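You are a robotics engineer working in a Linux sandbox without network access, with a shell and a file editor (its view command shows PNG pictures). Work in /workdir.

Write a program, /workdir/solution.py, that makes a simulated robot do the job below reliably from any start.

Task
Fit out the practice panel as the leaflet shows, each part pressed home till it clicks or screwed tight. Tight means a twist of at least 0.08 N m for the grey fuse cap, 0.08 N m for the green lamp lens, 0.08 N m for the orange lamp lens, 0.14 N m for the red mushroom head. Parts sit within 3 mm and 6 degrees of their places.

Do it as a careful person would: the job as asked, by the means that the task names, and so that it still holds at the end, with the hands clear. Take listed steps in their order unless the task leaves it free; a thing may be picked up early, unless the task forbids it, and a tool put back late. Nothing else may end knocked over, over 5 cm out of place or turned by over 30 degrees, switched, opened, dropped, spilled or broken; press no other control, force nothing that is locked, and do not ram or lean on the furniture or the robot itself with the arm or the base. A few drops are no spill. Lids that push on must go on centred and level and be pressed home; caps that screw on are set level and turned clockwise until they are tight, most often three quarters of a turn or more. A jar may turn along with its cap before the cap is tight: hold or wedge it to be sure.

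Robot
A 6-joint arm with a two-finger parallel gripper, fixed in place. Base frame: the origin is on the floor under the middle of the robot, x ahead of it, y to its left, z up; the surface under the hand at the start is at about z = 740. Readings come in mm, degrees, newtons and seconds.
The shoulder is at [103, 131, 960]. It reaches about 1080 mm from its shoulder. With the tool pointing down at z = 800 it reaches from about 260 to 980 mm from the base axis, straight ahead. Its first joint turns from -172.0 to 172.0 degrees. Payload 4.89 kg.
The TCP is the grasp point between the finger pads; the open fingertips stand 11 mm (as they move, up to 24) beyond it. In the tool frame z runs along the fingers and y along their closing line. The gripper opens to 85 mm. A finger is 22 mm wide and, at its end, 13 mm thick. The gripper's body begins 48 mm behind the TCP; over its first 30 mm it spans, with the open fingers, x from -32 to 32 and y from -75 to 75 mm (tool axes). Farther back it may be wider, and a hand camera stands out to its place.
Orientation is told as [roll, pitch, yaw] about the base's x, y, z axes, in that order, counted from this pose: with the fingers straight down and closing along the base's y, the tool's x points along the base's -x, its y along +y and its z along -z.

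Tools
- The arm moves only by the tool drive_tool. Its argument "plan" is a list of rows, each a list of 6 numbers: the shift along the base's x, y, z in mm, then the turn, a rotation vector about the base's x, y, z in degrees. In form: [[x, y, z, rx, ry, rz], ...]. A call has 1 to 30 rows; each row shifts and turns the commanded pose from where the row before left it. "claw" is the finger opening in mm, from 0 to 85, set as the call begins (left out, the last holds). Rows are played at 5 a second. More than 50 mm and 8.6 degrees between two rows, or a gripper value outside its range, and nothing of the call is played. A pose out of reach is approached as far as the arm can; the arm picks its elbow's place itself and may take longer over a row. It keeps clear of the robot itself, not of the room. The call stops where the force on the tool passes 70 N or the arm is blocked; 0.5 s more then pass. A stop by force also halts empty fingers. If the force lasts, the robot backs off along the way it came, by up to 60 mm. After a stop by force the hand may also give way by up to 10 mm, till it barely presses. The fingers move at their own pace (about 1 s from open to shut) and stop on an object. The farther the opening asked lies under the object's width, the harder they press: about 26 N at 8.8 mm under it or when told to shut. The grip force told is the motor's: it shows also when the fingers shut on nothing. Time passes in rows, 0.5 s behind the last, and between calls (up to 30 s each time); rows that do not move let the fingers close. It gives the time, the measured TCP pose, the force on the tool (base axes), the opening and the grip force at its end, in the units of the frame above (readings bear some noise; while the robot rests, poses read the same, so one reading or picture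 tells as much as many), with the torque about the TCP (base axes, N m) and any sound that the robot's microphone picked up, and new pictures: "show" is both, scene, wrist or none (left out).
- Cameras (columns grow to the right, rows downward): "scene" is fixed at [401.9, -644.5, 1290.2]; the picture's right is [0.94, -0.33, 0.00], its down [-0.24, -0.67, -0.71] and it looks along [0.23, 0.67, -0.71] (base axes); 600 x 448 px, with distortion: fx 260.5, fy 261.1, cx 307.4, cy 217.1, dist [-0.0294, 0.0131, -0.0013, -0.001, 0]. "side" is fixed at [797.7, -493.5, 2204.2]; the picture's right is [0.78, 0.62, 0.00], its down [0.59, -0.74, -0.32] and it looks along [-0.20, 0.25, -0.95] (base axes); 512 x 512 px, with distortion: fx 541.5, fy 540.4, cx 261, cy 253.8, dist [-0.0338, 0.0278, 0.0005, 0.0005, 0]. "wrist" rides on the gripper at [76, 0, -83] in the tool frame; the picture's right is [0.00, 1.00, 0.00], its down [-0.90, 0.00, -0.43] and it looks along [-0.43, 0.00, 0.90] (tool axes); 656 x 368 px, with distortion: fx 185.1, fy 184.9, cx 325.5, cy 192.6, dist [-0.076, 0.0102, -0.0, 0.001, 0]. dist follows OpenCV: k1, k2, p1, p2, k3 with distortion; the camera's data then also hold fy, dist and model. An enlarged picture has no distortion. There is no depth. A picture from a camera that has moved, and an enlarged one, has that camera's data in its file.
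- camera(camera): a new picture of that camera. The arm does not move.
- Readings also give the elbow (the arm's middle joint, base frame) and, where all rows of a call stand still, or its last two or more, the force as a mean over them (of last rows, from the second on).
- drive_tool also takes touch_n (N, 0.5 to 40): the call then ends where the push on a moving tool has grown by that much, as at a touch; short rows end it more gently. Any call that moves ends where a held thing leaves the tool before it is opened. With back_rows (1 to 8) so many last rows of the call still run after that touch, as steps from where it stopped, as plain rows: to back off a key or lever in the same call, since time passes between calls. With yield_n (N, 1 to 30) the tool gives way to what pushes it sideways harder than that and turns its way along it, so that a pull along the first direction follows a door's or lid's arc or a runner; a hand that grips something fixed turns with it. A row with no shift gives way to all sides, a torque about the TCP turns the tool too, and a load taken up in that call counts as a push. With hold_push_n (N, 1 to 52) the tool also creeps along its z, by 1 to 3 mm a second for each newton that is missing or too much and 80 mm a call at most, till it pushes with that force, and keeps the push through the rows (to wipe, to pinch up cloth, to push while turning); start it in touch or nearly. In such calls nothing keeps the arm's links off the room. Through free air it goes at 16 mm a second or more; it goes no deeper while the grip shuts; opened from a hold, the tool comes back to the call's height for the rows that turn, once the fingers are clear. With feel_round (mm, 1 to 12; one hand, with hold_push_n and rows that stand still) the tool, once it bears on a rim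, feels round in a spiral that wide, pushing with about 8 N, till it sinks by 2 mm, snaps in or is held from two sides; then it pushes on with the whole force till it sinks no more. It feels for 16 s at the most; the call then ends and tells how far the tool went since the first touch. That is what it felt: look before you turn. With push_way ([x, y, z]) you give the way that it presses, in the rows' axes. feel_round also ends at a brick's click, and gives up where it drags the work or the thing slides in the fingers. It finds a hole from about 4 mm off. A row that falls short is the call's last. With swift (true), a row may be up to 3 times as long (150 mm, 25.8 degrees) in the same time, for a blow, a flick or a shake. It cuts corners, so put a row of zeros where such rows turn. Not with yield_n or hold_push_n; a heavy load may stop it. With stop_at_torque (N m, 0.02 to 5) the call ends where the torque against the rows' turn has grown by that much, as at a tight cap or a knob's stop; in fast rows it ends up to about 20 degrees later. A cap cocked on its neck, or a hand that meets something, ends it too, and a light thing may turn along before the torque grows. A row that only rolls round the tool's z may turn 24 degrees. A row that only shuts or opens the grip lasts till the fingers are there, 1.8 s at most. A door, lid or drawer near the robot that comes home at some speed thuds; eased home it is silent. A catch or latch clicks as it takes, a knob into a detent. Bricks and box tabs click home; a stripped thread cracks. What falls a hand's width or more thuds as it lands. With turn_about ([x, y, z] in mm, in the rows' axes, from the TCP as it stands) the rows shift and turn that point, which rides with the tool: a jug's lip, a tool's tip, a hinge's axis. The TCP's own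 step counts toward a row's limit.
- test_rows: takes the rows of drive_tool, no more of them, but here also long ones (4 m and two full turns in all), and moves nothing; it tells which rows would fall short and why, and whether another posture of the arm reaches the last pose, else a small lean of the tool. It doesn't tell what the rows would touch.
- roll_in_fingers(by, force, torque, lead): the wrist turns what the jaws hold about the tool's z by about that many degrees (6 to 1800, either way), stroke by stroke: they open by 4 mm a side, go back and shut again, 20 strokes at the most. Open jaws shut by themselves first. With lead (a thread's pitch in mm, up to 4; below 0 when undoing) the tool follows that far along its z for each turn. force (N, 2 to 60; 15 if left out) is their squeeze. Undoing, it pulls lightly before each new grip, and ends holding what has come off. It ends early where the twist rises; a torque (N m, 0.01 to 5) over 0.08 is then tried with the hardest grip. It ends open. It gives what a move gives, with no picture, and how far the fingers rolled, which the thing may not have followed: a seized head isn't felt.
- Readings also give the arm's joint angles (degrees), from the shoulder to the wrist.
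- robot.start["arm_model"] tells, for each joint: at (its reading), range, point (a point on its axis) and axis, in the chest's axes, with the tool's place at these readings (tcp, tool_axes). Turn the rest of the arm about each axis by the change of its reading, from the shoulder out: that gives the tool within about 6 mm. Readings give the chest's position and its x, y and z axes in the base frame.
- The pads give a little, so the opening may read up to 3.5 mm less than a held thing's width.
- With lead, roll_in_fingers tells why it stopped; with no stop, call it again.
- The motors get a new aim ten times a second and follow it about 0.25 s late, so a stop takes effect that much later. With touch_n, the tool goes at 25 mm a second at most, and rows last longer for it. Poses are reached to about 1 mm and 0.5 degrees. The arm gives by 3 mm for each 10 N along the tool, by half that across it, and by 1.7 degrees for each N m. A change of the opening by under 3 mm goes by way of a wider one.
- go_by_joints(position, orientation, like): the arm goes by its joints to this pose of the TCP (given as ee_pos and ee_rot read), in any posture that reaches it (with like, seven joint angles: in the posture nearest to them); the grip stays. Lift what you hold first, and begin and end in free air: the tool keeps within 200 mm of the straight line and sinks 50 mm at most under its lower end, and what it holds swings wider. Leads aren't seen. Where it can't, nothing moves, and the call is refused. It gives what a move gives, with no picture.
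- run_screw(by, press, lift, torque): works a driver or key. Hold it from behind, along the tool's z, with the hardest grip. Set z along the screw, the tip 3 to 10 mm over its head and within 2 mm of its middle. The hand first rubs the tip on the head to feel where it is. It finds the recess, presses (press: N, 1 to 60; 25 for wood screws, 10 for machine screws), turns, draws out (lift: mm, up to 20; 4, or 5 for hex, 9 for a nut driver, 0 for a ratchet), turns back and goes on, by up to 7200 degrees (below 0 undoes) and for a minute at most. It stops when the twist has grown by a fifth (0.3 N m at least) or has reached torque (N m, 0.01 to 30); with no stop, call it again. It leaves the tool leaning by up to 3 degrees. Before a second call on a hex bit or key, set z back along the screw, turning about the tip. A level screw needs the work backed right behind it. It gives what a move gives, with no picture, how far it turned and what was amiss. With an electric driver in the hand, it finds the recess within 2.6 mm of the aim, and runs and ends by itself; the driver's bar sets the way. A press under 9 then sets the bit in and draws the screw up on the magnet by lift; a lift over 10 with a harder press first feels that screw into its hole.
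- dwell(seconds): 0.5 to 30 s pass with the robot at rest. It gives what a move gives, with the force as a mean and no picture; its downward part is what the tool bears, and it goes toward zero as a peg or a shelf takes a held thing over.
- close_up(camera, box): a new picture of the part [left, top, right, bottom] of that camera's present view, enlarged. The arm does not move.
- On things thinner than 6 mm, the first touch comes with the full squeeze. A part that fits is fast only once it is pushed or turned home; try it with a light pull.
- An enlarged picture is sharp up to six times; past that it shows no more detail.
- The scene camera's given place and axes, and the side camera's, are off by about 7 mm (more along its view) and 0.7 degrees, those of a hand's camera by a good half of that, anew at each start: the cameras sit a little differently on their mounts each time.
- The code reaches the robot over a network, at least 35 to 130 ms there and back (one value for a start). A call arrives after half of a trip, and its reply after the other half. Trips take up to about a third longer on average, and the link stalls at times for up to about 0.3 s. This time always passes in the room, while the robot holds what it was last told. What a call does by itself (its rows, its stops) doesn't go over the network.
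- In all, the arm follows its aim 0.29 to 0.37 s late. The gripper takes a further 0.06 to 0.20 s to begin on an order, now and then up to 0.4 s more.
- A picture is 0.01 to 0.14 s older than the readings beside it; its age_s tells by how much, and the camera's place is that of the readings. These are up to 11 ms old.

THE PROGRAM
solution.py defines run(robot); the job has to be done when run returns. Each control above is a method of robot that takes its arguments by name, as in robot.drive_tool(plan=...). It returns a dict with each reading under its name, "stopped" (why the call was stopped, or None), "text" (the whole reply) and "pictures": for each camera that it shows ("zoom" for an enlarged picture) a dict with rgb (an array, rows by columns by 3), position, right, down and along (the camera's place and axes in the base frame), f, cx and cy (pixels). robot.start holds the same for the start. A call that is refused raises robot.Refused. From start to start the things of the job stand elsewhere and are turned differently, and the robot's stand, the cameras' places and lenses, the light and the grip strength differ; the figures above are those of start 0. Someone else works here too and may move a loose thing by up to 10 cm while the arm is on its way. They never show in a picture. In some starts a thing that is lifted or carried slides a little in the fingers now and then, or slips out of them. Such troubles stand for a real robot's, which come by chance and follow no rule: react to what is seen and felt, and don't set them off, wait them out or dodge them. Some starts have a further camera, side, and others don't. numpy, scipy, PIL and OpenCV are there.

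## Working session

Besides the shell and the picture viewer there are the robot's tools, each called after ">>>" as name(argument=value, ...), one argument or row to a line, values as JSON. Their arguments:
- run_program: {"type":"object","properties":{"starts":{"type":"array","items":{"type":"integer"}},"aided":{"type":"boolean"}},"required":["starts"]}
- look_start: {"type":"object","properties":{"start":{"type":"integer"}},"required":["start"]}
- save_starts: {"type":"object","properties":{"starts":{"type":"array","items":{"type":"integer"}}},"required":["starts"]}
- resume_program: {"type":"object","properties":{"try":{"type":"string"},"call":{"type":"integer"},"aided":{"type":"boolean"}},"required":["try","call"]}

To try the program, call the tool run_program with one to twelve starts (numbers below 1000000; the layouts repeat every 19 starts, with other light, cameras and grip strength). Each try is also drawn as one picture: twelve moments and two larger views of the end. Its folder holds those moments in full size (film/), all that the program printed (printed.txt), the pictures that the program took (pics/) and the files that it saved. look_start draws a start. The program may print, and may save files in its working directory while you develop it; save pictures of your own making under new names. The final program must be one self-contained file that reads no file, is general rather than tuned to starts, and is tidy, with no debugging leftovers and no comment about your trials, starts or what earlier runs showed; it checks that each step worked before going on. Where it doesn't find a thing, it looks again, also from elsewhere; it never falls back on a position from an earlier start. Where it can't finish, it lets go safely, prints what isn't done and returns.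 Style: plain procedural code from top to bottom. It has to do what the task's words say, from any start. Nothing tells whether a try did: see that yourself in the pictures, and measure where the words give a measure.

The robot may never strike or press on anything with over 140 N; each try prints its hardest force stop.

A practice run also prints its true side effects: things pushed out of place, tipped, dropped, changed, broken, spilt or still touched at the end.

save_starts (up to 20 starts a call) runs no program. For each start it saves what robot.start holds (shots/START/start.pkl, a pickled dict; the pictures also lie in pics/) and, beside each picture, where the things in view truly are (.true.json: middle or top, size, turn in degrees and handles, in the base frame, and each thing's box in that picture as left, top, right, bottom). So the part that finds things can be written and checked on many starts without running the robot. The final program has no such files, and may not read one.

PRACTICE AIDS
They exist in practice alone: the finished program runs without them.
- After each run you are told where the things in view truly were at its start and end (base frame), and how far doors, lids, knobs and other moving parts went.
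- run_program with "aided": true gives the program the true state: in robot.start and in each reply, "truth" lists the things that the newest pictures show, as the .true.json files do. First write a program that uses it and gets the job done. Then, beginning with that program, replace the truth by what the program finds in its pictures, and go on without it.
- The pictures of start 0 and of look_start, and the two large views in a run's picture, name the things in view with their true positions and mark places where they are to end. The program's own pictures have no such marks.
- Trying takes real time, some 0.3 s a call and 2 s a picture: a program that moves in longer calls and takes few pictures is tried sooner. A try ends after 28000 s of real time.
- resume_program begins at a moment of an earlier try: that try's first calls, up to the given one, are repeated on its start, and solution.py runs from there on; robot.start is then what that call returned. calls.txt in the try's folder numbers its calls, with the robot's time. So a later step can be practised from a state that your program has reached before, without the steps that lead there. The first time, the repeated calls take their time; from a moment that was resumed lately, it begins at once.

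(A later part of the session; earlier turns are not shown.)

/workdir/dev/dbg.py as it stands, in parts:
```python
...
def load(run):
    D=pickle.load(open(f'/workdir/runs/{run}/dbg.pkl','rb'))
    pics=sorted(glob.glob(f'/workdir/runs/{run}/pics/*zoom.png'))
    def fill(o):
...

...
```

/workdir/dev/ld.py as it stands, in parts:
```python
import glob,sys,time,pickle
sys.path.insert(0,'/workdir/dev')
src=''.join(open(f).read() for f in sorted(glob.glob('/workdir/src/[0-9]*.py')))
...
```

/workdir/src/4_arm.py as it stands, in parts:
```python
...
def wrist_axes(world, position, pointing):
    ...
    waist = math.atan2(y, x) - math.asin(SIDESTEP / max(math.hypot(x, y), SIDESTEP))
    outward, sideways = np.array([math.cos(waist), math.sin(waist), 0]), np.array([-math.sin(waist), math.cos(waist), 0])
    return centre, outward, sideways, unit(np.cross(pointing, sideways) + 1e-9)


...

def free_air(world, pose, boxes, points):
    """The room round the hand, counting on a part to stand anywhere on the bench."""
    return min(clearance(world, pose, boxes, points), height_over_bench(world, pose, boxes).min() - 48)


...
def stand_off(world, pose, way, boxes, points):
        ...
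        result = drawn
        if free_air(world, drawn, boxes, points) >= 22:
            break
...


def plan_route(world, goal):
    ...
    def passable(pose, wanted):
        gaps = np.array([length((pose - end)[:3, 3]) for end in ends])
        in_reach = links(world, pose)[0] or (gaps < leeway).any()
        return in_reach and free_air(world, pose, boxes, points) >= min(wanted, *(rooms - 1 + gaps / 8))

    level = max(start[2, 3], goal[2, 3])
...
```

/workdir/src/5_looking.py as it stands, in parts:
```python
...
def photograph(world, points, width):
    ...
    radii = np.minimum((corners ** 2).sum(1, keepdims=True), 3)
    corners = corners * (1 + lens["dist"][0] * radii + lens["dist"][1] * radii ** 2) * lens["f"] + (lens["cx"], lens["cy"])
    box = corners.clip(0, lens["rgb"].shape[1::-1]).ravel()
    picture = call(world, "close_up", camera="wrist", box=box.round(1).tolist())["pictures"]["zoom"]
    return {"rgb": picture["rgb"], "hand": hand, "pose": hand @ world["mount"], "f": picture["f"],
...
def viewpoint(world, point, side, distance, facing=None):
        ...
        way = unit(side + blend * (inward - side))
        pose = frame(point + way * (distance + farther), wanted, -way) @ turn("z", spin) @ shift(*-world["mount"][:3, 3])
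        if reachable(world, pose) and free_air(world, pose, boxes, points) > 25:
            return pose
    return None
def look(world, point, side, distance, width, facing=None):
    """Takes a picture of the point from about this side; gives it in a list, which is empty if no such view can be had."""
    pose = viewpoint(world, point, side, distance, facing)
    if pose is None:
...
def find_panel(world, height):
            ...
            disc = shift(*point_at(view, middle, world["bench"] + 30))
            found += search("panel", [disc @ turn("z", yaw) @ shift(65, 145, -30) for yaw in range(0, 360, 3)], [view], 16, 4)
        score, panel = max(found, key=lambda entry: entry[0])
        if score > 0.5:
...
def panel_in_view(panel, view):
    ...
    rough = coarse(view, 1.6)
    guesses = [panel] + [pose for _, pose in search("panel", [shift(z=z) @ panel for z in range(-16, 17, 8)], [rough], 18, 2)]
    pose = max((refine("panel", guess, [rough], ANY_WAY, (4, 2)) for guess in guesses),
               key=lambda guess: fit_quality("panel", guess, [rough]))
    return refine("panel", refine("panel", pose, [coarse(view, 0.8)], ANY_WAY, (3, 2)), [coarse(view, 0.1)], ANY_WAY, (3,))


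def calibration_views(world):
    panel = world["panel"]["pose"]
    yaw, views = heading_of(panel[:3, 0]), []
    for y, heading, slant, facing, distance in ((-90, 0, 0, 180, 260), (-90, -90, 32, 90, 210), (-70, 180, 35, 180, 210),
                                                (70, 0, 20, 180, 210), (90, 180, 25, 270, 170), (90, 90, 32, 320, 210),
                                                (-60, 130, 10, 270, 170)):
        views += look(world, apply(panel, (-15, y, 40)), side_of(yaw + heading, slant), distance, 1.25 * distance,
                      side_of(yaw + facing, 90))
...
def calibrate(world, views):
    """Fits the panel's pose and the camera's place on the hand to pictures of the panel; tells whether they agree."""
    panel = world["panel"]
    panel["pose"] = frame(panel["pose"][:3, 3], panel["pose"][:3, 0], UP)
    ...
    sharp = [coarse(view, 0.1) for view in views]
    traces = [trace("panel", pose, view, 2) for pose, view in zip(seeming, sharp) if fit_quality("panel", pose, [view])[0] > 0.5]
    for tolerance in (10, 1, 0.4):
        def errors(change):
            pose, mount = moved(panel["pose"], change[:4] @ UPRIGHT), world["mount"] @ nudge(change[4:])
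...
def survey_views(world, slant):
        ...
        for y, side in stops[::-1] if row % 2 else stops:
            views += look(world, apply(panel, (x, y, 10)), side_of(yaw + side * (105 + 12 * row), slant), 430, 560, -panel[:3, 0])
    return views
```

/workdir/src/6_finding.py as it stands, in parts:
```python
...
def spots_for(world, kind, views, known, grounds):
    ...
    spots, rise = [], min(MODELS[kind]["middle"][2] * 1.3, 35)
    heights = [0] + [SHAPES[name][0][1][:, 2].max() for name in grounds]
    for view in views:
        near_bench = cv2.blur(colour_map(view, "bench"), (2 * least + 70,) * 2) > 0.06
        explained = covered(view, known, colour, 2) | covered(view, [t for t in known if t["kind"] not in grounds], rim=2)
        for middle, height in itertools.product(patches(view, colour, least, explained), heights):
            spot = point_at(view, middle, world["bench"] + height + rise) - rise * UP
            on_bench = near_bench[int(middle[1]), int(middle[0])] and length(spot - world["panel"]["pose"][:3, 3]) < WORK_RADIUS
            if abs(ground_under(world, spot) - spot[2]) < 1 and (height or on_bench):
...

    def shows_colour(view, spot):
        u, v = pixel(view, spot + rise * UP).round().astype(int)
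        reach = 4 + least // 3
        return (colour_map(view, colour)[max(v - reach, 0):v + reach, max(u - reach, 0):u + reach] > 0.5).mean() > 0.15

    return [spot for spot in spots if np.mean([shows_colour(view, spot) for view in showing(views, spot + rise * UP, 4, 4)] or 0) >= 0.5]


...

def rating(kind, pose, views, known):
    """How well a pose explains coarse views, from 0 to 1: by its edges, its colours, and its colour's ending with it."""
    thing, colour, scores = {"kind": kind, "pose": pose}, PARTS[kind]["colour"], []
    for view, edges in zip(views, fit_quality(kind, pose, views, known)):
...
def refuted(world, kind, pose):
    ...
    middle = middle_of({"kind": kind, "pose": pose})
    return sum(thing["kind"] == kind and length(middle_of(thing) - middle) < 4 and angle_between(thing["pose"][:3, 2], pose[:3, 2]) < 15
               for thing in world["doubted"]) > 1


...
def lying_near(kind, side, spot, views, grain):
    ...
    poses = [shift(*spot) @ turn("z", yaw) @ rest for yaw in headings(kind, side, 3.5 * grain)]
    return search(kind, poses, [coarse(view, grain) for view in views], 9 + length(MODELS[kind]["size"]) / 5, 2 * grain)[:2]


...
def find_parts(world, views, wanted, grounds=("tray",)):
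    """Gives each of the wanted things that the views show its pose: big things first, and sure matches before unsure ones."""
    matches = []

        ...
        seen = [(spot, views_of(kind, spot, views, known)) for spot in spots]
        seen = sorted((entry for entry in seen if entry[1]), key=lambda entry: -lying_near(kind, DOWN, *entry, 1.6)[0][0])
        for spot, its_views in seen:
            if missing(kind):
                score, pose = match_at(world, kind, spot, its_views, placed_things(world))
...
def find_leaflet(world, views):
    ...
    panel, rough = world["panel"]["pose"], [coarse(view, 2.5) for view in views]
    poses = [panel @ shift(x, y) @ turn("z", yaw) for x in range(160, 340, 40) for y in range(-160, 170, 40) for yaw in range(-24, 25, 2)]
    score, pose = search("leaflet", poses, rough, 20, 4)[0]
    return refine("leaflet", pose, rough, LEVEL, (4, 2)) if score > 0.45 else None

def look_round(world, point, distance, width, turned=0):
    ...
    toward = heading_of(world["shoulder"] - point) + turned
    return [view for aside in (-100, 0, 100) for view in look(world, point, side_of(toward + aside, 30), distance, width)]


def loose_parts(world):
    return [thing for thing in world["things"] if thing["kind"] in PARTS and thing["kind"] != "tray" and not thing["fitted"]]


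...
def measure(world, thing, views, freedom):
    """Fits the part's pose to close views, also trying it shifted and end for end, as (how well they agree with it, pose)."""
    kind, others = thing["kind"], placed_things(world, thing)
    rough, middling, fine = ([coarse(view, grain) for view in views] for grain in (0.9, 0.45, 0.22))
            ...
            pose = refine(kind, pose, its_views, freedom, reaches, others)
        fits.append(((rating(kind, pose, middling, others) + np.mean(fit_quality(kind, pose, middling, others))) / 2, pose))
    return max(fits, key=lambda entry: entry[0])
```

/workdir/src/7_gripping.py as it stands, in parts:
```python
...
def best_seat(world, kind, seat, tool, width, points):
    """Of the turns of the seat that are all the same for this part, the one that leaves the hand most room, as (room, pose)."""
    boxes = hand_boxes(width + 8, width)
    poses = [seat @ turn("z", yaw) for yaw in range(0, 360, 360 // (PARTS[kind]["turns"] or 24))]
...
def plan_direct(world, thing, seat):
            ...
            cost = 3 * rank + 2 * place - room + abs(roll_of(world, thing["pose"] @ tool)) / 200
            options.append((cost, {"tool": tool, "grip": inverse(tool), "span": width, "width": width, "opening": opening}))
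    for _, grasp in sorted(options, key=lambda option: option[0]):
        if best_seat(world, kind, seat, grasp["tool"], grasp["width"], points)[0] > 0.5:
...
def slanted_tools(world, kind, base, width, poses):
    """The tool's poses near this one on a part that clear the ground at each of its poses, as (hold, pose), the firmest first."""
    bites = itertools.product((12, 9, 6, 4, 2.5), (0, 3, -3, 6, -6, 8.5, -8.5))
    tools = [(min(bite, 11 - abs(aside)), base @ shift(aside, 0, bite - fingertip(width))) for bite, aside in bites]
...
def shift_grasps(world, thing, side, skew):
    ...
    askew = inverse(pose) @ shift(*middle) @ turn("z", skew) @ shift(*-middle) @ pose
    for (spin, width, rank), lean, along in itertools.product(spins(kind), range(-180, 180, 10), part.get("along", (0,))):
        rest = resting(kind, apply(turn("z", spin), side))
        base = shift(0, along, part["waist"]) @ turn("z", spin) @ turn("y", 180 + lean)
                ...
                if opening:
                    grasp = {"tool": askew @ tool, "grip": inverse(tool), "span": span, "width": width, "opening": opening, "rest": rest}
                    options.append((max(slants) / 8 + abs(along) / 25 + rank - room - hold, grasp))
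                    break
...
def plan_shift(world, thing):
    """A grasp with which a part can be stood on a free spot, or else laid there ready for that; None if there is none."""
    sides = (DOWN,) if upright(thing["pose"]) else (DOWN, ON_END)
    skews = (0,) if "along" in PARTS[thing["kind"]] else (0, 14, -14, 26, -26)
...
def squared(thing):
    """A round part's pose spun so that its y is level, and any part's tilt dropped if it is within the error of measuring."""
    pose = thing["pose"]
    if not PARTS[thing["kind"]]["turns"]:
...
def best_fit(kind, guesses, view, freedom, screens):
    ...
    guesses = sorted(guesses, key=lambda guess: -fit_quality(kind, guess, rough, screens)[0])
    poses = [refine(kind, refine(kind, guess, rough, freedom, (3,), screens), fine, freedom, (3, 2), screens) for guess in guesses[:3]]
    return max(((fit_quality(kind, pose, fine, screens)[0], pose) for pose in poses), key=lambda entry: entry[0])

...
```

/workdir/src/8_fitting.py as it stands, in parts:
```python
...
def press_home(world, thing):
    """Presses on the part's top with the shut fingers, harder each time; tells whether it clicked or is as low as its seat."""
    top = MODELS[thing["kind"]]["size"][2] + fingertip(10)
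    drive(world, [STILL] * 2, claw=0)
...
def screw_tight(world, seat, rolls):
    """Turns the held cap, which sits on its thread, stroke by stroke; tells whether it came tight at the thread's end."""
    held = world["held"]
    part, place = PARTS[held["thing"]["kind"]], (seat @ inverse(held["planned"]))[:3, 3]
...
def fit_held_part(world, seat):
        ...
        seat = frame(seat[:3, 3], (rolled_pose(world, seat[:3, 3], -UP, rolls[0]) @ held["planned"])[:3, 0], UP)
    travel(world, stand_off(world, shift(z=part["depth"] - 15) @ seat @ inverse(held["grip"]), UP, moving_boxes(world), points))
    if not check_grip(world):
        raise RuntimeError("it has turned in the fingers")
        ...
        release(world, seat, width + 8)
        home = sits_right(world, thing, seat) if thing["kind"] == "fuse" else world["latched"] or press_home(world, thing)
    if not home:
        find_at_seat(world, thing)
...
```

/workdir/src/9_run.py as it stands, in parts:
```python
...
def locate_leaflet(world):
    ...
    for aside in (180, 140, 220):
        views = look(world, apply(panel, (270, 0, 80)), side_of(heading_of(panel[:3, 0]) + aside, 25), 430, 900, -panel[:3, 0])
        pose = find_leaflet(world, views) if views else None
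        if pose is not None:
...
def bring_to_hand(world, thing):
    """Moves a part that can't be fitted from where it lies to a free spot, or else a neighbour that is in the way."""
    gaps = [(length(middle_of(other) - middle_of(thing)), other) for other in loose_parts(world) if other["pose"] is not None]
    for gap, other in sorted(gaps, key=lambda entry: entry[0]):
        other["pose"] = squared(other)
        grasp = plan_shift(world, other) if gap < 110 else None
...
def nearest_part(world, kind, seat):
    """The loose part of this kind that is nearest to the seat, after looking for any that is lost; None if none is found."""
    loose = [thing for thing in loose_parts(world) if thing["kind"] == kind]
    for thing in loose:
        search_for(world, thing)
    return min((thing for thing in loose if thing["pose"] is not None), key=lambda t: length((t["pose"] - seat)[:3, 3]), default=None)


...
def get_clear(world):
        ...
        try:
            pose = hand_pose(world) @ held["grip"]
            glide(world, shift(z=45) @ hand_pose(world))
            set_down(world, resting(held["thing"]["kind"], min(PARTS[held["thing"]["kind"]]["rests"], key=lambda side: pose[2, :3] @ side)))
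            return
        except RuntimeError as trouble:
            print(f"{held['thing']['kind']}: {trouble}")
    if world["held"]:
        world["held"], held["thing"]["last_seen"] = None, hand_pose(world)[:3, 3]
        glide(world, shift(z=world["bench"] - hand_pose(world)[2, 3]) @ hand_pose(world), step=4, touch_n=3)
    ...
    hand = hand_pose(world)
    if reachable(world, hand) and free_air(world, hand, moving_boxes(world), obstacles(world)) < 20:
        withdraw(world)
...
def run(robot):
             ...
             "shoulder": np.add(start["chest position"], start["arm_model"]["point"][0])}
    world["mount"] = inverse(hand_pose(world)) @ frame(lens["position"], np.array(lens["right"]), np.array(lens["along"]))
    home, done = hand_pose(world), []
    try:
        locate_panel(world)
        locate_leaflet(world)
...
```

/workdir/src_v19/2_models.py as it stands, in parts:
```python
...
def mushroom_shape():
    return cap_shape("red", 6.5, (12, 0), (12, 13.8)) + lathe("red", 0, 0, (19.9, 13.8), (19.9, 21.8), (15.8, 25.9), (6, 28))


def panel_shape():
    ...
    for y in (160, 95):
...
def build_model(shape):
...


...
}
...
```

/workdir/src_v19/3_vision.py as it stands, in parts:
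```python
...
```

```bash
cd /workdir; cat > /tmp/e2.py <<'EOF'
import sys; sys.path.insert(0,'/workdir/dev')
from sub import sub
sub('2_models.py',
'''    return cap_shape("red", 6.5, (12, 0), (12, 13.8)) + lathe("red", 0, 0, (19.9, 13.8), (19.9, 21.8), (15.8, 25.9), (6, 28))
''','''    head = lathe("red", 0, 0, (19.9, 13.8), (19.9, 21.8), (15.8, 25.9), (6, 28))
    return cap_shape("red", 6.5, (12, 0), (12, 13.8)) + head
''',
'''        bodies += lathe("black", -65, y, (12, 30), (12, 34.3), (11.5, 34.8)) + lathe("black", -65, y, (9, 34.8), (9, 51.65))
''','''        bodies += lathe("black", -65, y, (12, 30), (12, 34.3), (11.5, 34.8))
        bodies += lathe("black", -65, y, (9, 34.8), (9, 51.65))
''',
'''            "corners": corners[ConvexHull(corners).vertices], "middle": (low + high) / 2, "size": high - low, "aspects": {}}
''','''            "corners": corners[ConvexHull(corners).vertices], "middle": (low + high) / 2, "size": high - low,
            "aspects": {}}
''',
'''the best first. waist: the height at which a slanted grip takes it.
''','''the best first. waist: the height of a slanted grip.
''',
'''depth=23, lead=2, torque=0.12, travel=3.8),
''','''depth=23,
                     lead=2, torque=0.12, travel=3.8),
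''')
sub('3_vision.py',
'''    logs = np.log(cv2.GaussianBlur(rgb.astype(np.float32), (0, 0), 0.6) + 12)
    values = np.dstack([logs[..., 0] - logs[..., 1], logs[..., 2] - logs[..., 1], (logs[..., 0] + logs[..., 1] + logs[..., 2]) / 3])
''','''    red, green, blue = cv2.split(np.log(cv2.GaussianBlur(rgb.astype(np.float32), (0, 0), 0.6) + 12))
    values = np.dstack([red - green, blue - green, (red + green + blue) / 3])
''',
'''    merit = ((middle >= before) & (middle > after)) * middle / (middle + 8) * np.exp(-0.5 * (steps / (0.6 * reach)) ** 2)
''','''    peaks = (middle >= before) & (middle > after)
    merit = peaks * middle / (middle + 8) * np.exp(-0.5 * (steps / (0.6 * reach)) ** 2)
''',
'''    """The middles of a coarse view's patches of this colour that are at least so many mm wide, leaving out explained pixels."""
''','''    """The middles of a coarse view's unexplained patches of this colour that are at least so many mm wide."""
''',
'''    _, _, stats, middles = cv2.connectedComponentsWithStats(cv2.morphologyEx(mask, cv2.MORPH_OPEN, np.ones((3, 3), np.uint8)))
''','''    mask = cv2.morphologyEx(mask, cv2.MORPH_OPEN, np.ones((3, 3), np.uint8))
    _, _, stats, middles = cv2.connectedComponentsWithStats(mask)
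''')
sub('4_arm.py',
'''    outward, sideways = np.array([math.cos(waist), math.sin(waist), 0]), np.array([-math.sin(waist), math.cos(waist), 0])
''','''    outward, sideways = turn("z", math.degrees(waist))[:3, :2].T
''',
'''def free_air(world, pose, boxes, points):
    """The room round the hand, counting on a part to stand anywhere on the bench."""
    return min(clearance(world, pose, boxes, points), height_over_bench(world, pose, boxes).min() - 48)
''','''def free_air(world, pose, boxes, points):
    """The room from the hand to the known things, and to a part that might stand anywhere on the bench."""
    return np.array([clearance(world, pose, boxes, points), height_over_bench(world, pose, boxes).min() - 48])
''',
'''        if free_air(world, drawn, boxes, points) >= 22:''','''        if free_air(world, drawn, boxes, points).min() >= 22:''',
'''        in_reach = links(world, pose)[0] or (gaps < leeway).any()
        return in_reach and free_air(world, pose, boxes, points) >= min(wanted, *(rooms - 1 + gaps / 8))
''','''        needed = np.minimum((rooms - 1 + gaps[:, None] / 8).min(0), wanted)
        in_reach = links(world, pose)[0] or (gaps < leeway).any()
        return in_reach and (free_air(world, pose, boxes, points) >= needed).all()
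''')
sub('5_looking.py',
'''    corners = corners * (1 + lens["dist"][0] * radii + lens["dist"][1] * radii ** 2) * lens["f"] + (lens["cx"], lens["cy"])
    box = corners.clip(0, lens["rgb"].shape[1::-1]).ravel()
''','''    corners *= 1 + lens["dist"][0] * radii + lens["dist"][1] * radii ** 2
    box = (corners * lens["f"] + (lens["cx"], lens["cy"])).clip(0, lens["rgb"].shape[1::-1]).ravel()
''',
'''        pose = frame(point + way * (distance + farther), wanted, -way) @ turn("z", spin) @ shift(*-world["mount"][:3, 3])
        if reachable(world, pose) and free_air(world, pose, boxes, points) > 25:
''','''        eye = frame(point + way * (distance + farther), wanted, -way) @ turn("z", spin)
        pose = eye @ shift(*-world["mount"][:3, 3])
        if reachable(world, pose) and free_air(world, pose, boxes, points).min() > 25:
''',
'''    """Takes a picture of the point from about this side; gives it in a list, which is empty if no such view can be had."""
''','''    """A list with a picture of the point from about this side; it is empty if no such view can be had."""
''',
'''            found += search("panel", [disc @ turn("z", yaw) @ shift(65, 145, -30) for yaw in range(0, 360, 3)], [view], 16, 4)
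''','''            poses = [disc @ turn("z", yaw) @ shift(65, 145, -30) for yaw in range(0, 360, 3)]
            found += search("panel", poses, [view], 16, 4)
''',
'''    guesses = [panel] + [pose for _, pose in search("panel", [shift(z=z) @ panel for z in range(-16, 17, 8)], [rough], 18, 2)]
''','''    levels = [shift(z=z) @ panel for z in range(-16, 17, 8)]
    guesses = [panel] + [pose for _, pose in search("panel", levels, [rough], 18, 2)]
''',
'''    return refine("panel", refine("panel", pose, [coarse(view, 0.8)], ANY_WAY, (3, 2)), [coarse(view, 0.1)], ANY_WAY, (3,))
''','''    pose = refine("panel", pose, [coarse(view, 0.8)], ANY_WAY, (3, 2))
    return refine("panel", pose, [coarse(view, 0.1)], ANY_WAY, (3,))
''',
'''    panel = world["panel"]["pose"]
    yaw, views = heading_of(panel[:3, 0]), []
    for y, heading, slant, facing, distance in ((-90, 0, 0, 180, 260), (-90, -90, 32, 90, 210), (-70, 180, 35, 180, 210),
                                                (70, 0, 20, 180, 210), (90, 180, 25, 270, 170), (90, 90, 32, 320, 210),
                                                (-60, 130, 10, 270, 170)):
''','''    """Pictures of the panel from many sides, with the hand turned in many ways."""
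    panel = world["panel"]["pose"]
    yaw, views = heading_of(panel[:3, 0]), []
    for y, heading, slant, facing, distance in (
            (-90, 0, 0, 180, 260), (-90, -90, 32, 90, 210), (-70, 180, 35, 180, 210), (70, 0, 20, 180, 210),
            (90, 180, 25, 270, 170), (90, 90, 32, 320, 210), (-60, 130, 10, 270, 170)):
''',
'''    """Fits the panel's pose and the camera's place on the hand to pictures of the panel; tells whether they agree."""
''','''    """Fits the panel's pose and the camera's place on the hand to the views; gives how well each then agrees."""
''',
'''    traces = [trace("panel", pose, view, 2) for pose, view in zip(seeming, sharp) if fit_quality("panel", pose, [view])[0] > 0.5]
''','''    traces = [trace("panel", pose, view, 2) for pose, view in zip(seeming, sharp)
              if fit_quality("panel", pose, [view])[0] > 0.5]
''',
'''            views += look(world, apply(panel, (x, y, 10)), side_of(yaw + side * (105 + 12 * row), slant), 430, 560, -panel[:3, 0])
''','''            heading = yaw + side * (105 + 12 * row)
            views += look(world, apply(panel, (x, y, 10)), side_of(heading, slant), 430, 560, -panel[:3, 0])
''')
sub('6_finding.py',
'''    heights = [0] + [SHAPES[name][0][1][:, 2].max() for name in grounds]
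''','''    heights = [0] + [SHAPES[name][0][1][:, 2].max() for name in grounds]
    taken, centre = [thing for thing in known if thing["kind"] not in grounds], world["panel"]["pose"][:3, 3]
''',
'''covered(view, [t for t in known if t["kind"] not in grounds], rim=2)''','''covered(view, taken, rim=2)''',
'''length(spot - world["panel"]["pose"][:3, 3]) < WORK_RADIUS''','''length(spot - centre) < WORK_RADIUS''',
'''    def shows_colour(view, spot):
        u, v = pixel(view, spot + rise * UP).round().astype(int)
        reach = 4 + least // 3
        return (colour_map(view, colour)[max(v - reach, 0):v + reach, max(u - reach, 0):u + reach] > 0.5).mean() > 0.15

    return [spot for spot in spots if np.mean([shows_colour(view, spot) for view in showing(views, spot + rise * UP, 4, 4)] or 0) >= 0.5]
''','''    return [spot for spot in spots if shows_colour(views, spot + rise * UP, colour, 4 + least // 3)]
''',
'''def rating(kind, pose, views, known):
    """How well a pose explains coarse views, from 0 to 1: by its edges, its colours, and its colour's ending with it."""
''','''def shows_colour(views, point, colour, reach):
    """Whether at least half of the views that see the point have this colour within so many pixels of it."""
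    votes = []
    for view in showing(views, point, 4, 4):
        u, v = pixel(view, point).round().astype(int)
        window = colour_map(view, colour)[max(v - reach, 0):v + reach, max(u - reach, 0):u + reach]
        votes.append((window > 0.5).mean() > 0.15)
    return np.mean(votes or 0) >= 0.5


def rating(kind, pose, views, known):
    """How well a pose explains coarse views, from 0 to 1: by its edges, its colours and the colour round it."""
''',
'''    return sum(thing["kind"] == kind and length(middle_of(thing) - middle) < 4 and angle_between(thing["pose"][:3, 2], pose[:3, 2]) < 15
               for thing in world["doubted"]) > 1
''','''    return sum(length(middle_of(thing) - middle) < 4 and angle_between(thing["pose"][:3, 2], pose[:3, 2]) < 15
               for thing in world["doubted"] if thing["kind"] == kind) > 1
''',
'''    return search(kind, poses, [coarse(view, grain) for view in views], 9 + length(MODELS[kind]["size"]) / 5, 2 * grain)[:2]
''','''    span = 9 + length(MODELS[kind]["size"]) / 5
    return search(kind, poses, [coarse(view, grain) for view in views], span, 2 * grain)[:2]
''',
'''    """Gives each of the wanted things that the views show its pose: big things first, and sure matches before unsure ones."""
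''','''    """Gives each wanted thing that the views show its pose: big things first, sure matches before unsure ones."""
''',
'''        seen = sorted((entry for entry in seen if entry[1]), key=lambda entry: -lying_near(kind, DOWN, *entry, 1.6)[0][0])
        for spot, its_views in seen:
''','''        seen = [(spot, its_views) for spot, its_views in seen if its_views]
        for spot, its_views in sorted(seen, key=lambda entry: -lying_near(kind, DOWN, *entry, 1.6)[0][0]):
''',
'''    poses = [panel @ shift(x, y) @ turn("z", yaw) for x in range(160, 340, 40) for y in range(-160, 170, 40) for yaw in range(-24, 25, 2)]
''','''    poses = [panel @ shift(x, y) @ turn("z", yaw)
             for x in range(160, 340, 40) for y in range(-160, 170, 40) for yaw in range(-24, 25, 2)]
''',
'''    return [view for aside in (-100, 0, 100) for view in look(world, point, side_of(toward + aside, 30), distance, width)]
''','''    sides = [side_of(toward + aside, 30) for aside in (-100, 0, 100)]
    return [view for side in sides for view in look(world, point, side, distance, width)]
''',
'''    return [thing for thing in world["things"] if thing["kind"] in PARTS and thing["kind"] != "tray" and not thing["fitted"]]
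''','''    kinds = {step[0] for step in STEPS}
    return [thing for thing in world["things"] if thing["kind"] in kinds and not thing["fitted"]]
''',
'''    """Fits the part's pose to close views, also trying it shifted and end for end, as (how well they agree with it, pose)."""
''','''    """Fits the part's pose to close views, also trying it shifted and end for end, as (quality, pose)."""
''',
'''        fits.append(((rating(kind, pose, middling, others) + np.mean(fit_quality(kind, pose, middling, others))) / 2, pose))
''','''        quality = (rating(kind, pose, middling, others) + np.mean(fit_quality(kind, pose, middling, others))) / 2
        fits.append((quality, pose))
''')
sub('7_gripping.py',
'''    """Of the turns of the seat that are all the same for this part, the one that leaves the hand most room, as (room, pose)."""
''','''    """Of the seat's turns that are all the same to this part, the one with most room, as (room, pose)."""
''',
'''            options.append((cost, {"tool": tool, "grip": inverse(tool), "span": width, "width": width, "opening": opening}))
''','''            options.append((cost, dict(tool=tool, grip=inverse(tool), span=width, width=width, opening=opening)))
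''',
'''    """The tool's poses near this one on a part that clear the ground at each of its poses, as (hold, pose), the firmest first."""
''','''    """The tool's poses near base that clear the ground at each of the part's poses, as (hold, pose), firmest first."""
''',
'''    for (spin, width, rank), lean, along in itertools.product(spins(kind), range(-180, 180, 10), part.get("along", (0,))):
''','''    leans, places = range(-180, 180, 10), part.get("along", (0,))
    for (spin, width, rank), lean, along in itertools.product(spins(kind), leans, places):
''',
'''                    grasp = {"tool": askew @ tool, "grip": inverse(tool), "span": span, "width": width, "opening": opening, "rest": rest}
''','''                    grasp = dict(tool=askew @ tool, grip=inverse(tool), span=span, width=width, opening=opening,
                                 rest=rest)
''',
'''    """A grasp with which a part can be stood on a free spot, or else laid there ready for that; None if there is none."""
''','''    """A grasp with which a part can be stood on a free spot, or else laid there ready for that; or None."""
''',
'''    """A round part's pose spun so that its y is level, and any part's tilt dropped if it is within the error of measuring."""
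''','''    """The part's pose without a tilt that is too small to measure; a round part's is spun till its y is level."""
''',
'''    poses = [refine(kind, refine(kind, guess, rough, freedom, (3,), screens), fine, freedom, (3, 2), screens) for guess in guesses[:3]]
''','''    poses = [refine(kind, guess, rough, freedom, (3,), screens) for guess in guesses[:3]]
    poses = [refine(kind, pose, fine, freedom, (3, 2), screens) for pose in poses]
''')
sub('8_fitting.py',
'''    """Presses on the part's top with the shut fingers, harder each time; tells whether it clicked or is as low as its seat."""
''','''    """Presses on the part with the shut fingers, harder each time; tells whether it clicked or is down in its seat."""
''',
'''    """Turns the held cap, which sits on its thread, stroke by stroke; tells whether it came tight at the thread's end."""
''','''    """Turns the held cap down its thread stroke by stroke; tells whether it came tight at the thread's end."""
''',
'''    travel(world, stand_off(world, shift(z=part["depth"] - 15) @ seat @ inverse(held["grip"]), UP, moving_boxes(world), points))
''','''    near = shift(z=part["depth"] - 15) @ seat @ inverse(held["grip"])
    travel(world, stand_off(world, near, UP, moving_boxes(world), points))
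''',
'''        home = sits_right(world, thing, seat) if thing["kind"] == "fuse" else world["latched"] or press_home(world, thing)
''','''        if thing["kind"] == "fuse":
            home = sits_right(world, thing, seat)
        else:
            home = world["latched"] or press_home(world, thing)
''')
sub('9_run.py',
'''        views = look(world, apply(panel, (270, 0, 80)), side_of(heading_of(panel[:3, 0]) + aside, 25), 430, 900, -panel[:3, 0])
''','''        side = side_of(heading_of(panel[:3, 0]) + aside, 25)
        views = look(world, apply(panel, (270, 0, 80)), side, 430, 900, -panel[:3, 0])
''',
'''    gaps = [(length(middle_of(other) - middle_of(thing)), other) for other in loose_parts(world) if other["pose"] is not None]
''','''    gaps = [(length(middle_of(other) - middle_of(thing)), other)
            for other in loose_parts(world) if other["pose"] is not None]
''',
'''    """The loose part of this kind that is nearest to the seat, after looking for any that is lost; None if none is found."""
''','''    """The loose part of this kind that is nearest to the seat, after looking for any that is lost; or None."""
''',
'''    return min((thing for thing in loose if thing["pose"] is not None), key=lambda t: length((t["pose"] - seat)[:3, 3]), default=None)
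''','''    found = [thing for thing in loose if thing["pose"] is not None]
    return min(found, key=lambda thing: length((thing["pose"] - seat)[:3, 3]), default=None)
''',
'''        try:
            pose = hand_pose(world) @ held["grip"]
            glide(world, shift(z=45) @ hand_pose(world))
            set_down(world, resting(held["thing"]["kind"], min(PARTS[held["thing"]["kind"]]["rests"], key=lambda side: pose[2, :3] @ side)))
            return
        except RuntimeError as trouble:
            print(f"{held['thing']['kind']}: {trouble}")
''','''        kind, pose = held["thing"]["kind"], hand_pose(world) @ held["grip"]
        try:
            glide(world, shift(z=STEP_BACK) @ hand_pose(world))
            set_down(world, resting(kind, min(PARTS[kind]["rests"], key=lambda side: pose[2, :3] @ side)))
            return
        except RuntimeError as trouble:
            print(f"{kind}: {trouble}")
''',
'''free_air(world, hand, moving_boxes(world), obstacles(world)) < 20:''','''free_air(world, hand, moving_boxes(world), obstacles(world)).min() < 20:''',
'''    world["mount"] = inverse(hand_pose(world)) @ frame(lens["position"], np.array(lens["right"]), np.array(lens["along"]))
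    home, done = hand_pose(world), []
''','''    home, done = hand_pose(world), []
    world["mount"] = inverse(home) @ frame(lens["position"], np.array(lens["right"]), np.array(lens["along"]))
''')
EOF
python3 /tmp/e2.py; awk 'length>120{print FILENAME":"FNR": "$0}' src/*.py
cat > dev/wrap.py <<'EOF'


# ======== development wrapper
import pickle as _pk, time as _time, traceback as _tb
DBG = {'views': [], 'searches': []}
def _slim(o):
    if isinstance(o, dict): return {k: _slim(v) for k, v in o.items() if k not in ('robot', 'coarse', 'tones', 'maps', 'pictures') and not (k == 'rgb' and 'n' in o)}
    if isinstance(o, (list, tuple)): return [_slim(v) for v in o]
    return o
def _fmt(a):
    if isinstance(a, (float, np.floating)): return f'{a:.2f}'
    if isinstance(a, (np.ndarray, list, tuple)): return '[' + ' '.join(_fmt(v) for v in a) + ']'
    return str(a)
def LOG(*a):
    w = DBG.get('world')
    open('log.txt', 'a').write(f"{w['reading']['t']:.0f}s c{_calls[0]} p{len(DBG['views'])} " + ' '.join(_fmt(v) for v in a) + '\n')
_print = print
def print(*a): LOG('PRINT', *a); _print(*a)
_calls = [0]
def _around(f):
    name = f.__name__[1:]; inner = globals()[name]
    globals()[name] = lambda *a, **k: f(inner, *a, **k)
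@_around
def _call(f, w, n, **k):
    DBG['world'] = w; _calls[0] += 1; r = f(w, n, **k)
    if r.get('stopped') or r.get('heard'): LOG('  !', n, str(r.get('stopped'))[:110], r.get('heard'), r.get('ee_pos'), r.get('force'), r.get('gripper_width'))
    if 'hold_push_n' in k:
        h = w['held']; hp = hand_pose({'reading': r})
        LOG('push', {a: b for a, b in k.items() if a != 'plan'}, (hp @ h['grip'] if h else hp)[:3, 3], r['force'])
    if n == 'roll_in_fingers': LOG('roll', k['by'], r['fingers rolled'], r['ee_pos'])
    if k.get('claw') == 0: LOG('shut', r['gripper_width'], r['finger_force'], r['force'])
    return r
@_around
def _photograph(f, w, *a):
    v = f(w, *a); v['n'] = len(DBG['views']); DBG['views'].append(dict(_slim(v), held=w['held'] and (w['held']['thing']['kind'], w['held']['grip']))); return v
@_around
def _calibrate(f, w, v):
    m = w['mount']; q = f(w, v); LOG('cal', q, difference(np.eye(4), w['panel']['pose']), difference(np.eye(4), inverse(m) @ w['mount'])); return q
@_around
def _find_parts(f, w, views, wanted, *a):
    DBG['searches'].append(dict(views=_slim(views), things=[dict(t) for t in w['things']])); t = _time.process_time()
    f(w, views, wanted, *a)
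    if 'first' in DBG: LOG('search', len(views), [(t['kind'], None if t['pose'] is None else (middle_of(t), t['pose'][2, :3])) for t in wanted], _time.process_time() - t)
    else: DBG['first'] = [dict(t) for t in w['things']]; LOG('missing', [t['kind'] for t in wanted if t['pose'] is None])
@_around
def _measure(f, w, t, views, fr):
    q, p = f(w, t, views, fr)
    if len(views) == 1 or q < 0.4 or fr is ANY_WAY: LOG('measure', len(views), t['kind'], q, difference(t['pose'], p))
    return q, p
@_around
def _pick_up(f, w, t, g):
    LOG('shift' if 'rest' in g else 'grasp', t['kind'], middle_of(t), t['pose'][2, :3], g['span'], g['width'], g['opening'], angle_between((t['pose'] @ g['tool'])[:3, 2], -UP)); f(w, t, g)
@_around
def _best_fit(f, kind, gs, view, fr, sc):
    q, p = f(kind, gs, view, fr, sc); DBG.setdefault('fits', []).append((q, difference(gs[0], p))); return q, p
@_around
def _check_grip(f, w):
    g = w['held']['grip']; r = f(w); LOG('grip', r, [x[0] for x in DBG['fits'][-2:]], difference(g, w['held']['grip'])[[0, 2, 4]]); return r
@_around
def _sits_right(f, *a):
    r = f(*a); LOG('seated', r, *DBG['fits'][-1]); return r
@_around
def _release(f, w, pose, o):
    LOG('release', pose[:3, 3], ((hand_pose(w) @ w['held']['grip']) - pose)[:3, 3], w['latched']); f(w, pose, o)
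@_around
def _run(f, robot):
    t = _time.time(), _time.process_time()
    try: f(robot)
    except Exception: LOG(_tb.format_exc()); _print(_tb.format_exc()[-400:])
    _pk.dump(_slim(DBG), open('dbg.pkl', 'wb'))
    _print('real', round(_time.time() - t[0]), 'cpu', round(_time.process_time() - t[1]), 'pics', len(DBG['views']))
EOF
sed -i "s#pics=sorted(glob.glob(f'/workdir/runs/{run}/pics/\*zoom.png'))#pics=sorted(glob.glob(f'/workdir/runs/{run}/pics/*zoom.png'),key=lambda p:int(p.split('/')[-1].split('_')[0]))#" dev/dbg.py; grep -n "pics=" dev/dbg.py; sh dev/mk.sh; python3 -c "import solution"; cat dev/t5.py | head -5; ls runs/020_start18/pics | sort -n | sed -n '1,6p;300,306p'
```

```text
8:    pics=sorted(glob.glob(f'/workdir/runs/{run}/pics/*zoom.png'),key=lambda p:int(p.split('/')[-1].split('_')[0]))
1734 solution.py
from dbg import *
KINDS=['power module','processor module','input module','output module','green terminal block','orange terminal block']+['relay']*3+['duct cover','fuse','fuse','fuse cap','fuse cap','mushroom head','orange lens','green lens']
def report(w,i,M):
    M=[dict(score=a,kind=b,pose=c) for a,b,c in M]
    T=true_things(i)
000_scene.json
000_scene.png
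000_side.json
000_side.png
000_wrist.json
000_wrist.png
688_zoom.png
690_zoom.json
690_zoom.png
692_zoom.json
692_zoom.png
694_zoom.json
694_zoom.png
```

```bash
cd /workdir; cat > dev/t7.py <<'EOF'
from dbg import *
for r in sys.argv[1:]:
    D=pickle.load(open(f'runs/{r}/dbg.pkl','rb')); w=D['world']
    if 'first' not in D: continue
    w['things']=D['first']; w['panel']=w['things'][0]; w['opening']=85; w['held']=None; w['tried']=[]
    for t in w['things']: t['fitted']=False
    print('==',r)
    for kind,place,_ in STEPS:
        t0=time.time(); seat=w['panel']['pose']@shift(*place); th=next(t for t in w['things'] if t['kind']==kind and not t.get('fitted'))
        if th['pose'] is None: print(kind,'unseen'); th['fitted']=True; continue
        th['pose']=squared(th); g=plan_direct(w,th,seat); msg=''
        for _ in range(3):
            if g: break
            th['pose']=squared(th); g=plan_shift(w,th)
            if g:
                P=plan_set_down(w,th,g['rest'],g['grip'],g['width']); msg+=f" shift span {g['span']:.1f} slant {angle_between((th['pose']@g['tool'])[:3,2],-UP):.0f}/{angle_between((P@g['tool'])[:3,2],-UP):.0f}"
                th['pose']=P; g=plan_direct(w,th,seat)
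            else: break
        th['pose']=None
        if g:
            room,s=best_seat(w,kind,seat,g['tool'],g['width'],obstacles(w))
            if msg: print('  ',kind,msg,round(time.time()-t0,1))
        else: print('  ',kind,'NONE',msg)
        th['pose']=seat; th['fitted']=True
EOF
ls -d runs/01[1-9]_*/dbg.pkl | tr '\n' ' '; (timeout 550 python3 dev/t7.py 014_start1 014_start11 014_start2 014_start5 014_start8 014_start9 013_start3 013_start0 > /tmp/a.txt 2>&1 &  timeout 550 python3 dev/t7.py 016_start4 016_start6 016_start7 016_start12 016_start13 019_start10 019_start14 019_start15 019_start16 019_start17 019_start18 > /tmp/b.txt 2>&1; wait); cat /tmp/a.txt /tmp/b.txt
```

```text
runs/011_start0/dbg.pkl runs/011_start3/dbg.pkl runs/012_start0/dbg.pkl runs/012_start3/dbg.pkl runs/014_start1/dbg.pkl runs/014_start11/dbg.pkl runs/014_start2/dbg.pkl runs/014_start5/dbg.pkl runs/014_start8/dbg.pkl runs/014_start9/dbg.pkl runs/016_start10/dbg.pkl runs/016_start12/dbg.pkl runs/016_start13/dbg.pkl runs/016_start4/dbg.pkl runs/016_start6/dbg.pkl runs/016_start7/dbg.pkl runs/019_start10/dbg.pkl runs/019_start14/dbg.pkl runs/019_start15/dbg.pkl runs/019_start16/dbg.pkl runs/019_start17/dbg.pkl runs/019_start18/dbg.pkl == 014_start1
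   relay  shift span 28.0 slant 10/10 1.1
== 014_start11
   orange terminal block  shift span 19.6 slant 0/0 shift span 19.6 slant 50/40 1.6
   relay  shift span 21.0 slant 20/20 1.1
   mushroom head  shift span 39.8 slant 10/10 4.3
== 014_start2
   processor module  shift span 56.0 slant 40/40 2.5
   relay  shift span 28.0 slant 30/60 0.9
== 014_start5
   input module  shift span 56.0 slant 20/20 1.1
   orange terminal block  shift span 17.0 slant 0/0 6.8
== 014_start8
== 014_start9
   relay  shift span 32.2 slant 50/50 1.7
   fuse  shift span 9.8 slant 0/0 36.0
   fuse cap  shift span 25.8 slant 10/10 5.4
   fuse cap  shift span 25.8 slant 10/10 5.6
Traceback (most recent call last):
  File "/workdir/dev/t7.py", line 3, in <module>
    D=pickle.load(open(f'runs/{r}/dbg.pkl','rb')); w=D['world']
                  ~~~~^^^^^^^^^^^^^^^^^^^^^^^^^^
FileNotFoundError: [Errno 2] No such file or directory: 'runs/013_start3/dbg.pkl'
== 016_start4
   relay  shift span 21.0 slant 30/60 0.9
   green lens  shift span 30.0 slant 10/10 8.4
== 016_start6
== 016_start7
   input module  shift span 56.0 slant 10/10 1.3
== 016_start12
   orange lens  shift span 30.0 slant 10/10 8.2
== 016_start13
   relay NONE 
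   relay  shift span 28.0 slant 20/20 7.3
== 019_start10
== 019_start14
== 019_start15
   green terminal block  shift span 17.0 slant 0/0 4.2
== 019_start16
   processor module  shift span 56.0 slant 10/10 0.9
   duct cover  shift span 31.0 slant 30/30 0.8
== 019_start17
== 019_start18
```

```bash
cd /workdir; grep -n "relay" runs/016_start13/log.txt | cut -c1-200; python3 - <<'EOF'
import sys; sys.path.insert(0,'dev')
from dbg import *
D=pickle.load(open('runs/016_start13/dbg.pkl','rb'))
for t in D['first']: print(t['kind'], middle_of(t), t['pose'][2,:3], t.get('score'))
print(D['world']['shoulder'])
EOF
```

```text
46:347s c168 p45 shift relay [743.29 -138.70 761.06] [0.00 0.00 1.00] 28 28 35.00 20.00
48:385s c171 p46 PRINT relay: it isn't where it was seen
49:398s c178 p49 search False [[0.51 relay] [0.00 relay] [0.00 relay] [0.26 relay] [0.00 relay]] [[743.42 -138.99 761.06] [0.00 0.00 1.00]]
50:398s c178 p49 shift relay [743.42 -138.99 761.06] [0.00 0.00 1.00] 28 28 35.00 10.00
56:453s c193 p51 shift relay [730.09 -190.21 761.06] [0.00 0.00 1.00] 32.25 28 39.25 0.00
62:490s c208 p53 grasp relay [701.55 -531.73 740.56] 28 40.00
71:528s c229 p57 grasp relay [699.87 200.09 740.56] 28 40.00
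78:561s c248 p60 grasp relay [525.40 200.53 740.56] 28 40.00
panel [ 609.96 -119.53  769.31] [0. 0. 1.] None
leaflet [ 969.   -140.96  872.06] [0. 0. 1.] None
tray [ 703.88 -463.21  751.36] [0. 0. 1.] 0.5952987854817516
power module [500.03 311.71 769.21] [0. 0. 1.] 0.6720341670086118
processor module [ 800.27 -176.98  769.21] [0. 0. 1.] 0.7210806662102245
input module [769.8  230.62 772.56] [0. 0. 1.] 0.7471205433117667
output module [715.46 144.23 772.56] [0. 0. 1.] 0.7067550072622328
green terminal block [ 567.59 -567.12  752.86] [0. 0. 1.] 0.7847499793582815
orange terminal block [ 824.01 -432.02  752.86] [0. 0. 1.] 0.7217801753043355
relay [ 730.09 -190.21  761.06] [0. 0. 1.] 0.6885659569717452
relay [ 743.29 -138.7   761.06] [0. 0. 1.] 0.6648668673474915
relay [ 701.55 -531.73  761.06] [0. 0. 1.] 0.6366404423894325
duct cover [757.3   -3.56 745.31] [0. 0. 1.] 0.8297997398772993
fuse [ 481.74 -594.02  759.56] [0. 0. 1.] 0.6409233048524681
fuse [ 750.35 -249.31  759.56] [0. 0. 1.] 0.7074107652476815
fuse cap [ 551.12 -431.05  754.59] [0. 0. 1.] 0.771271390026434
fuse cap [ 749.39 -354.13  754.59] [0. 0. 1.] 0.6020447828139727
mushroom head [ 489.25 -389.76  754.59] [0. 0. 1.] 0.8172761777688048
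orange lens [ 598.87 -516.82  752.09] [0. 0. 1.] 0.7784536477877753
green lens [ 818.2  -335.85  752.09] [0. 0. 1.] 0.6637671265968987
[ 60.    0.  960.1]
```

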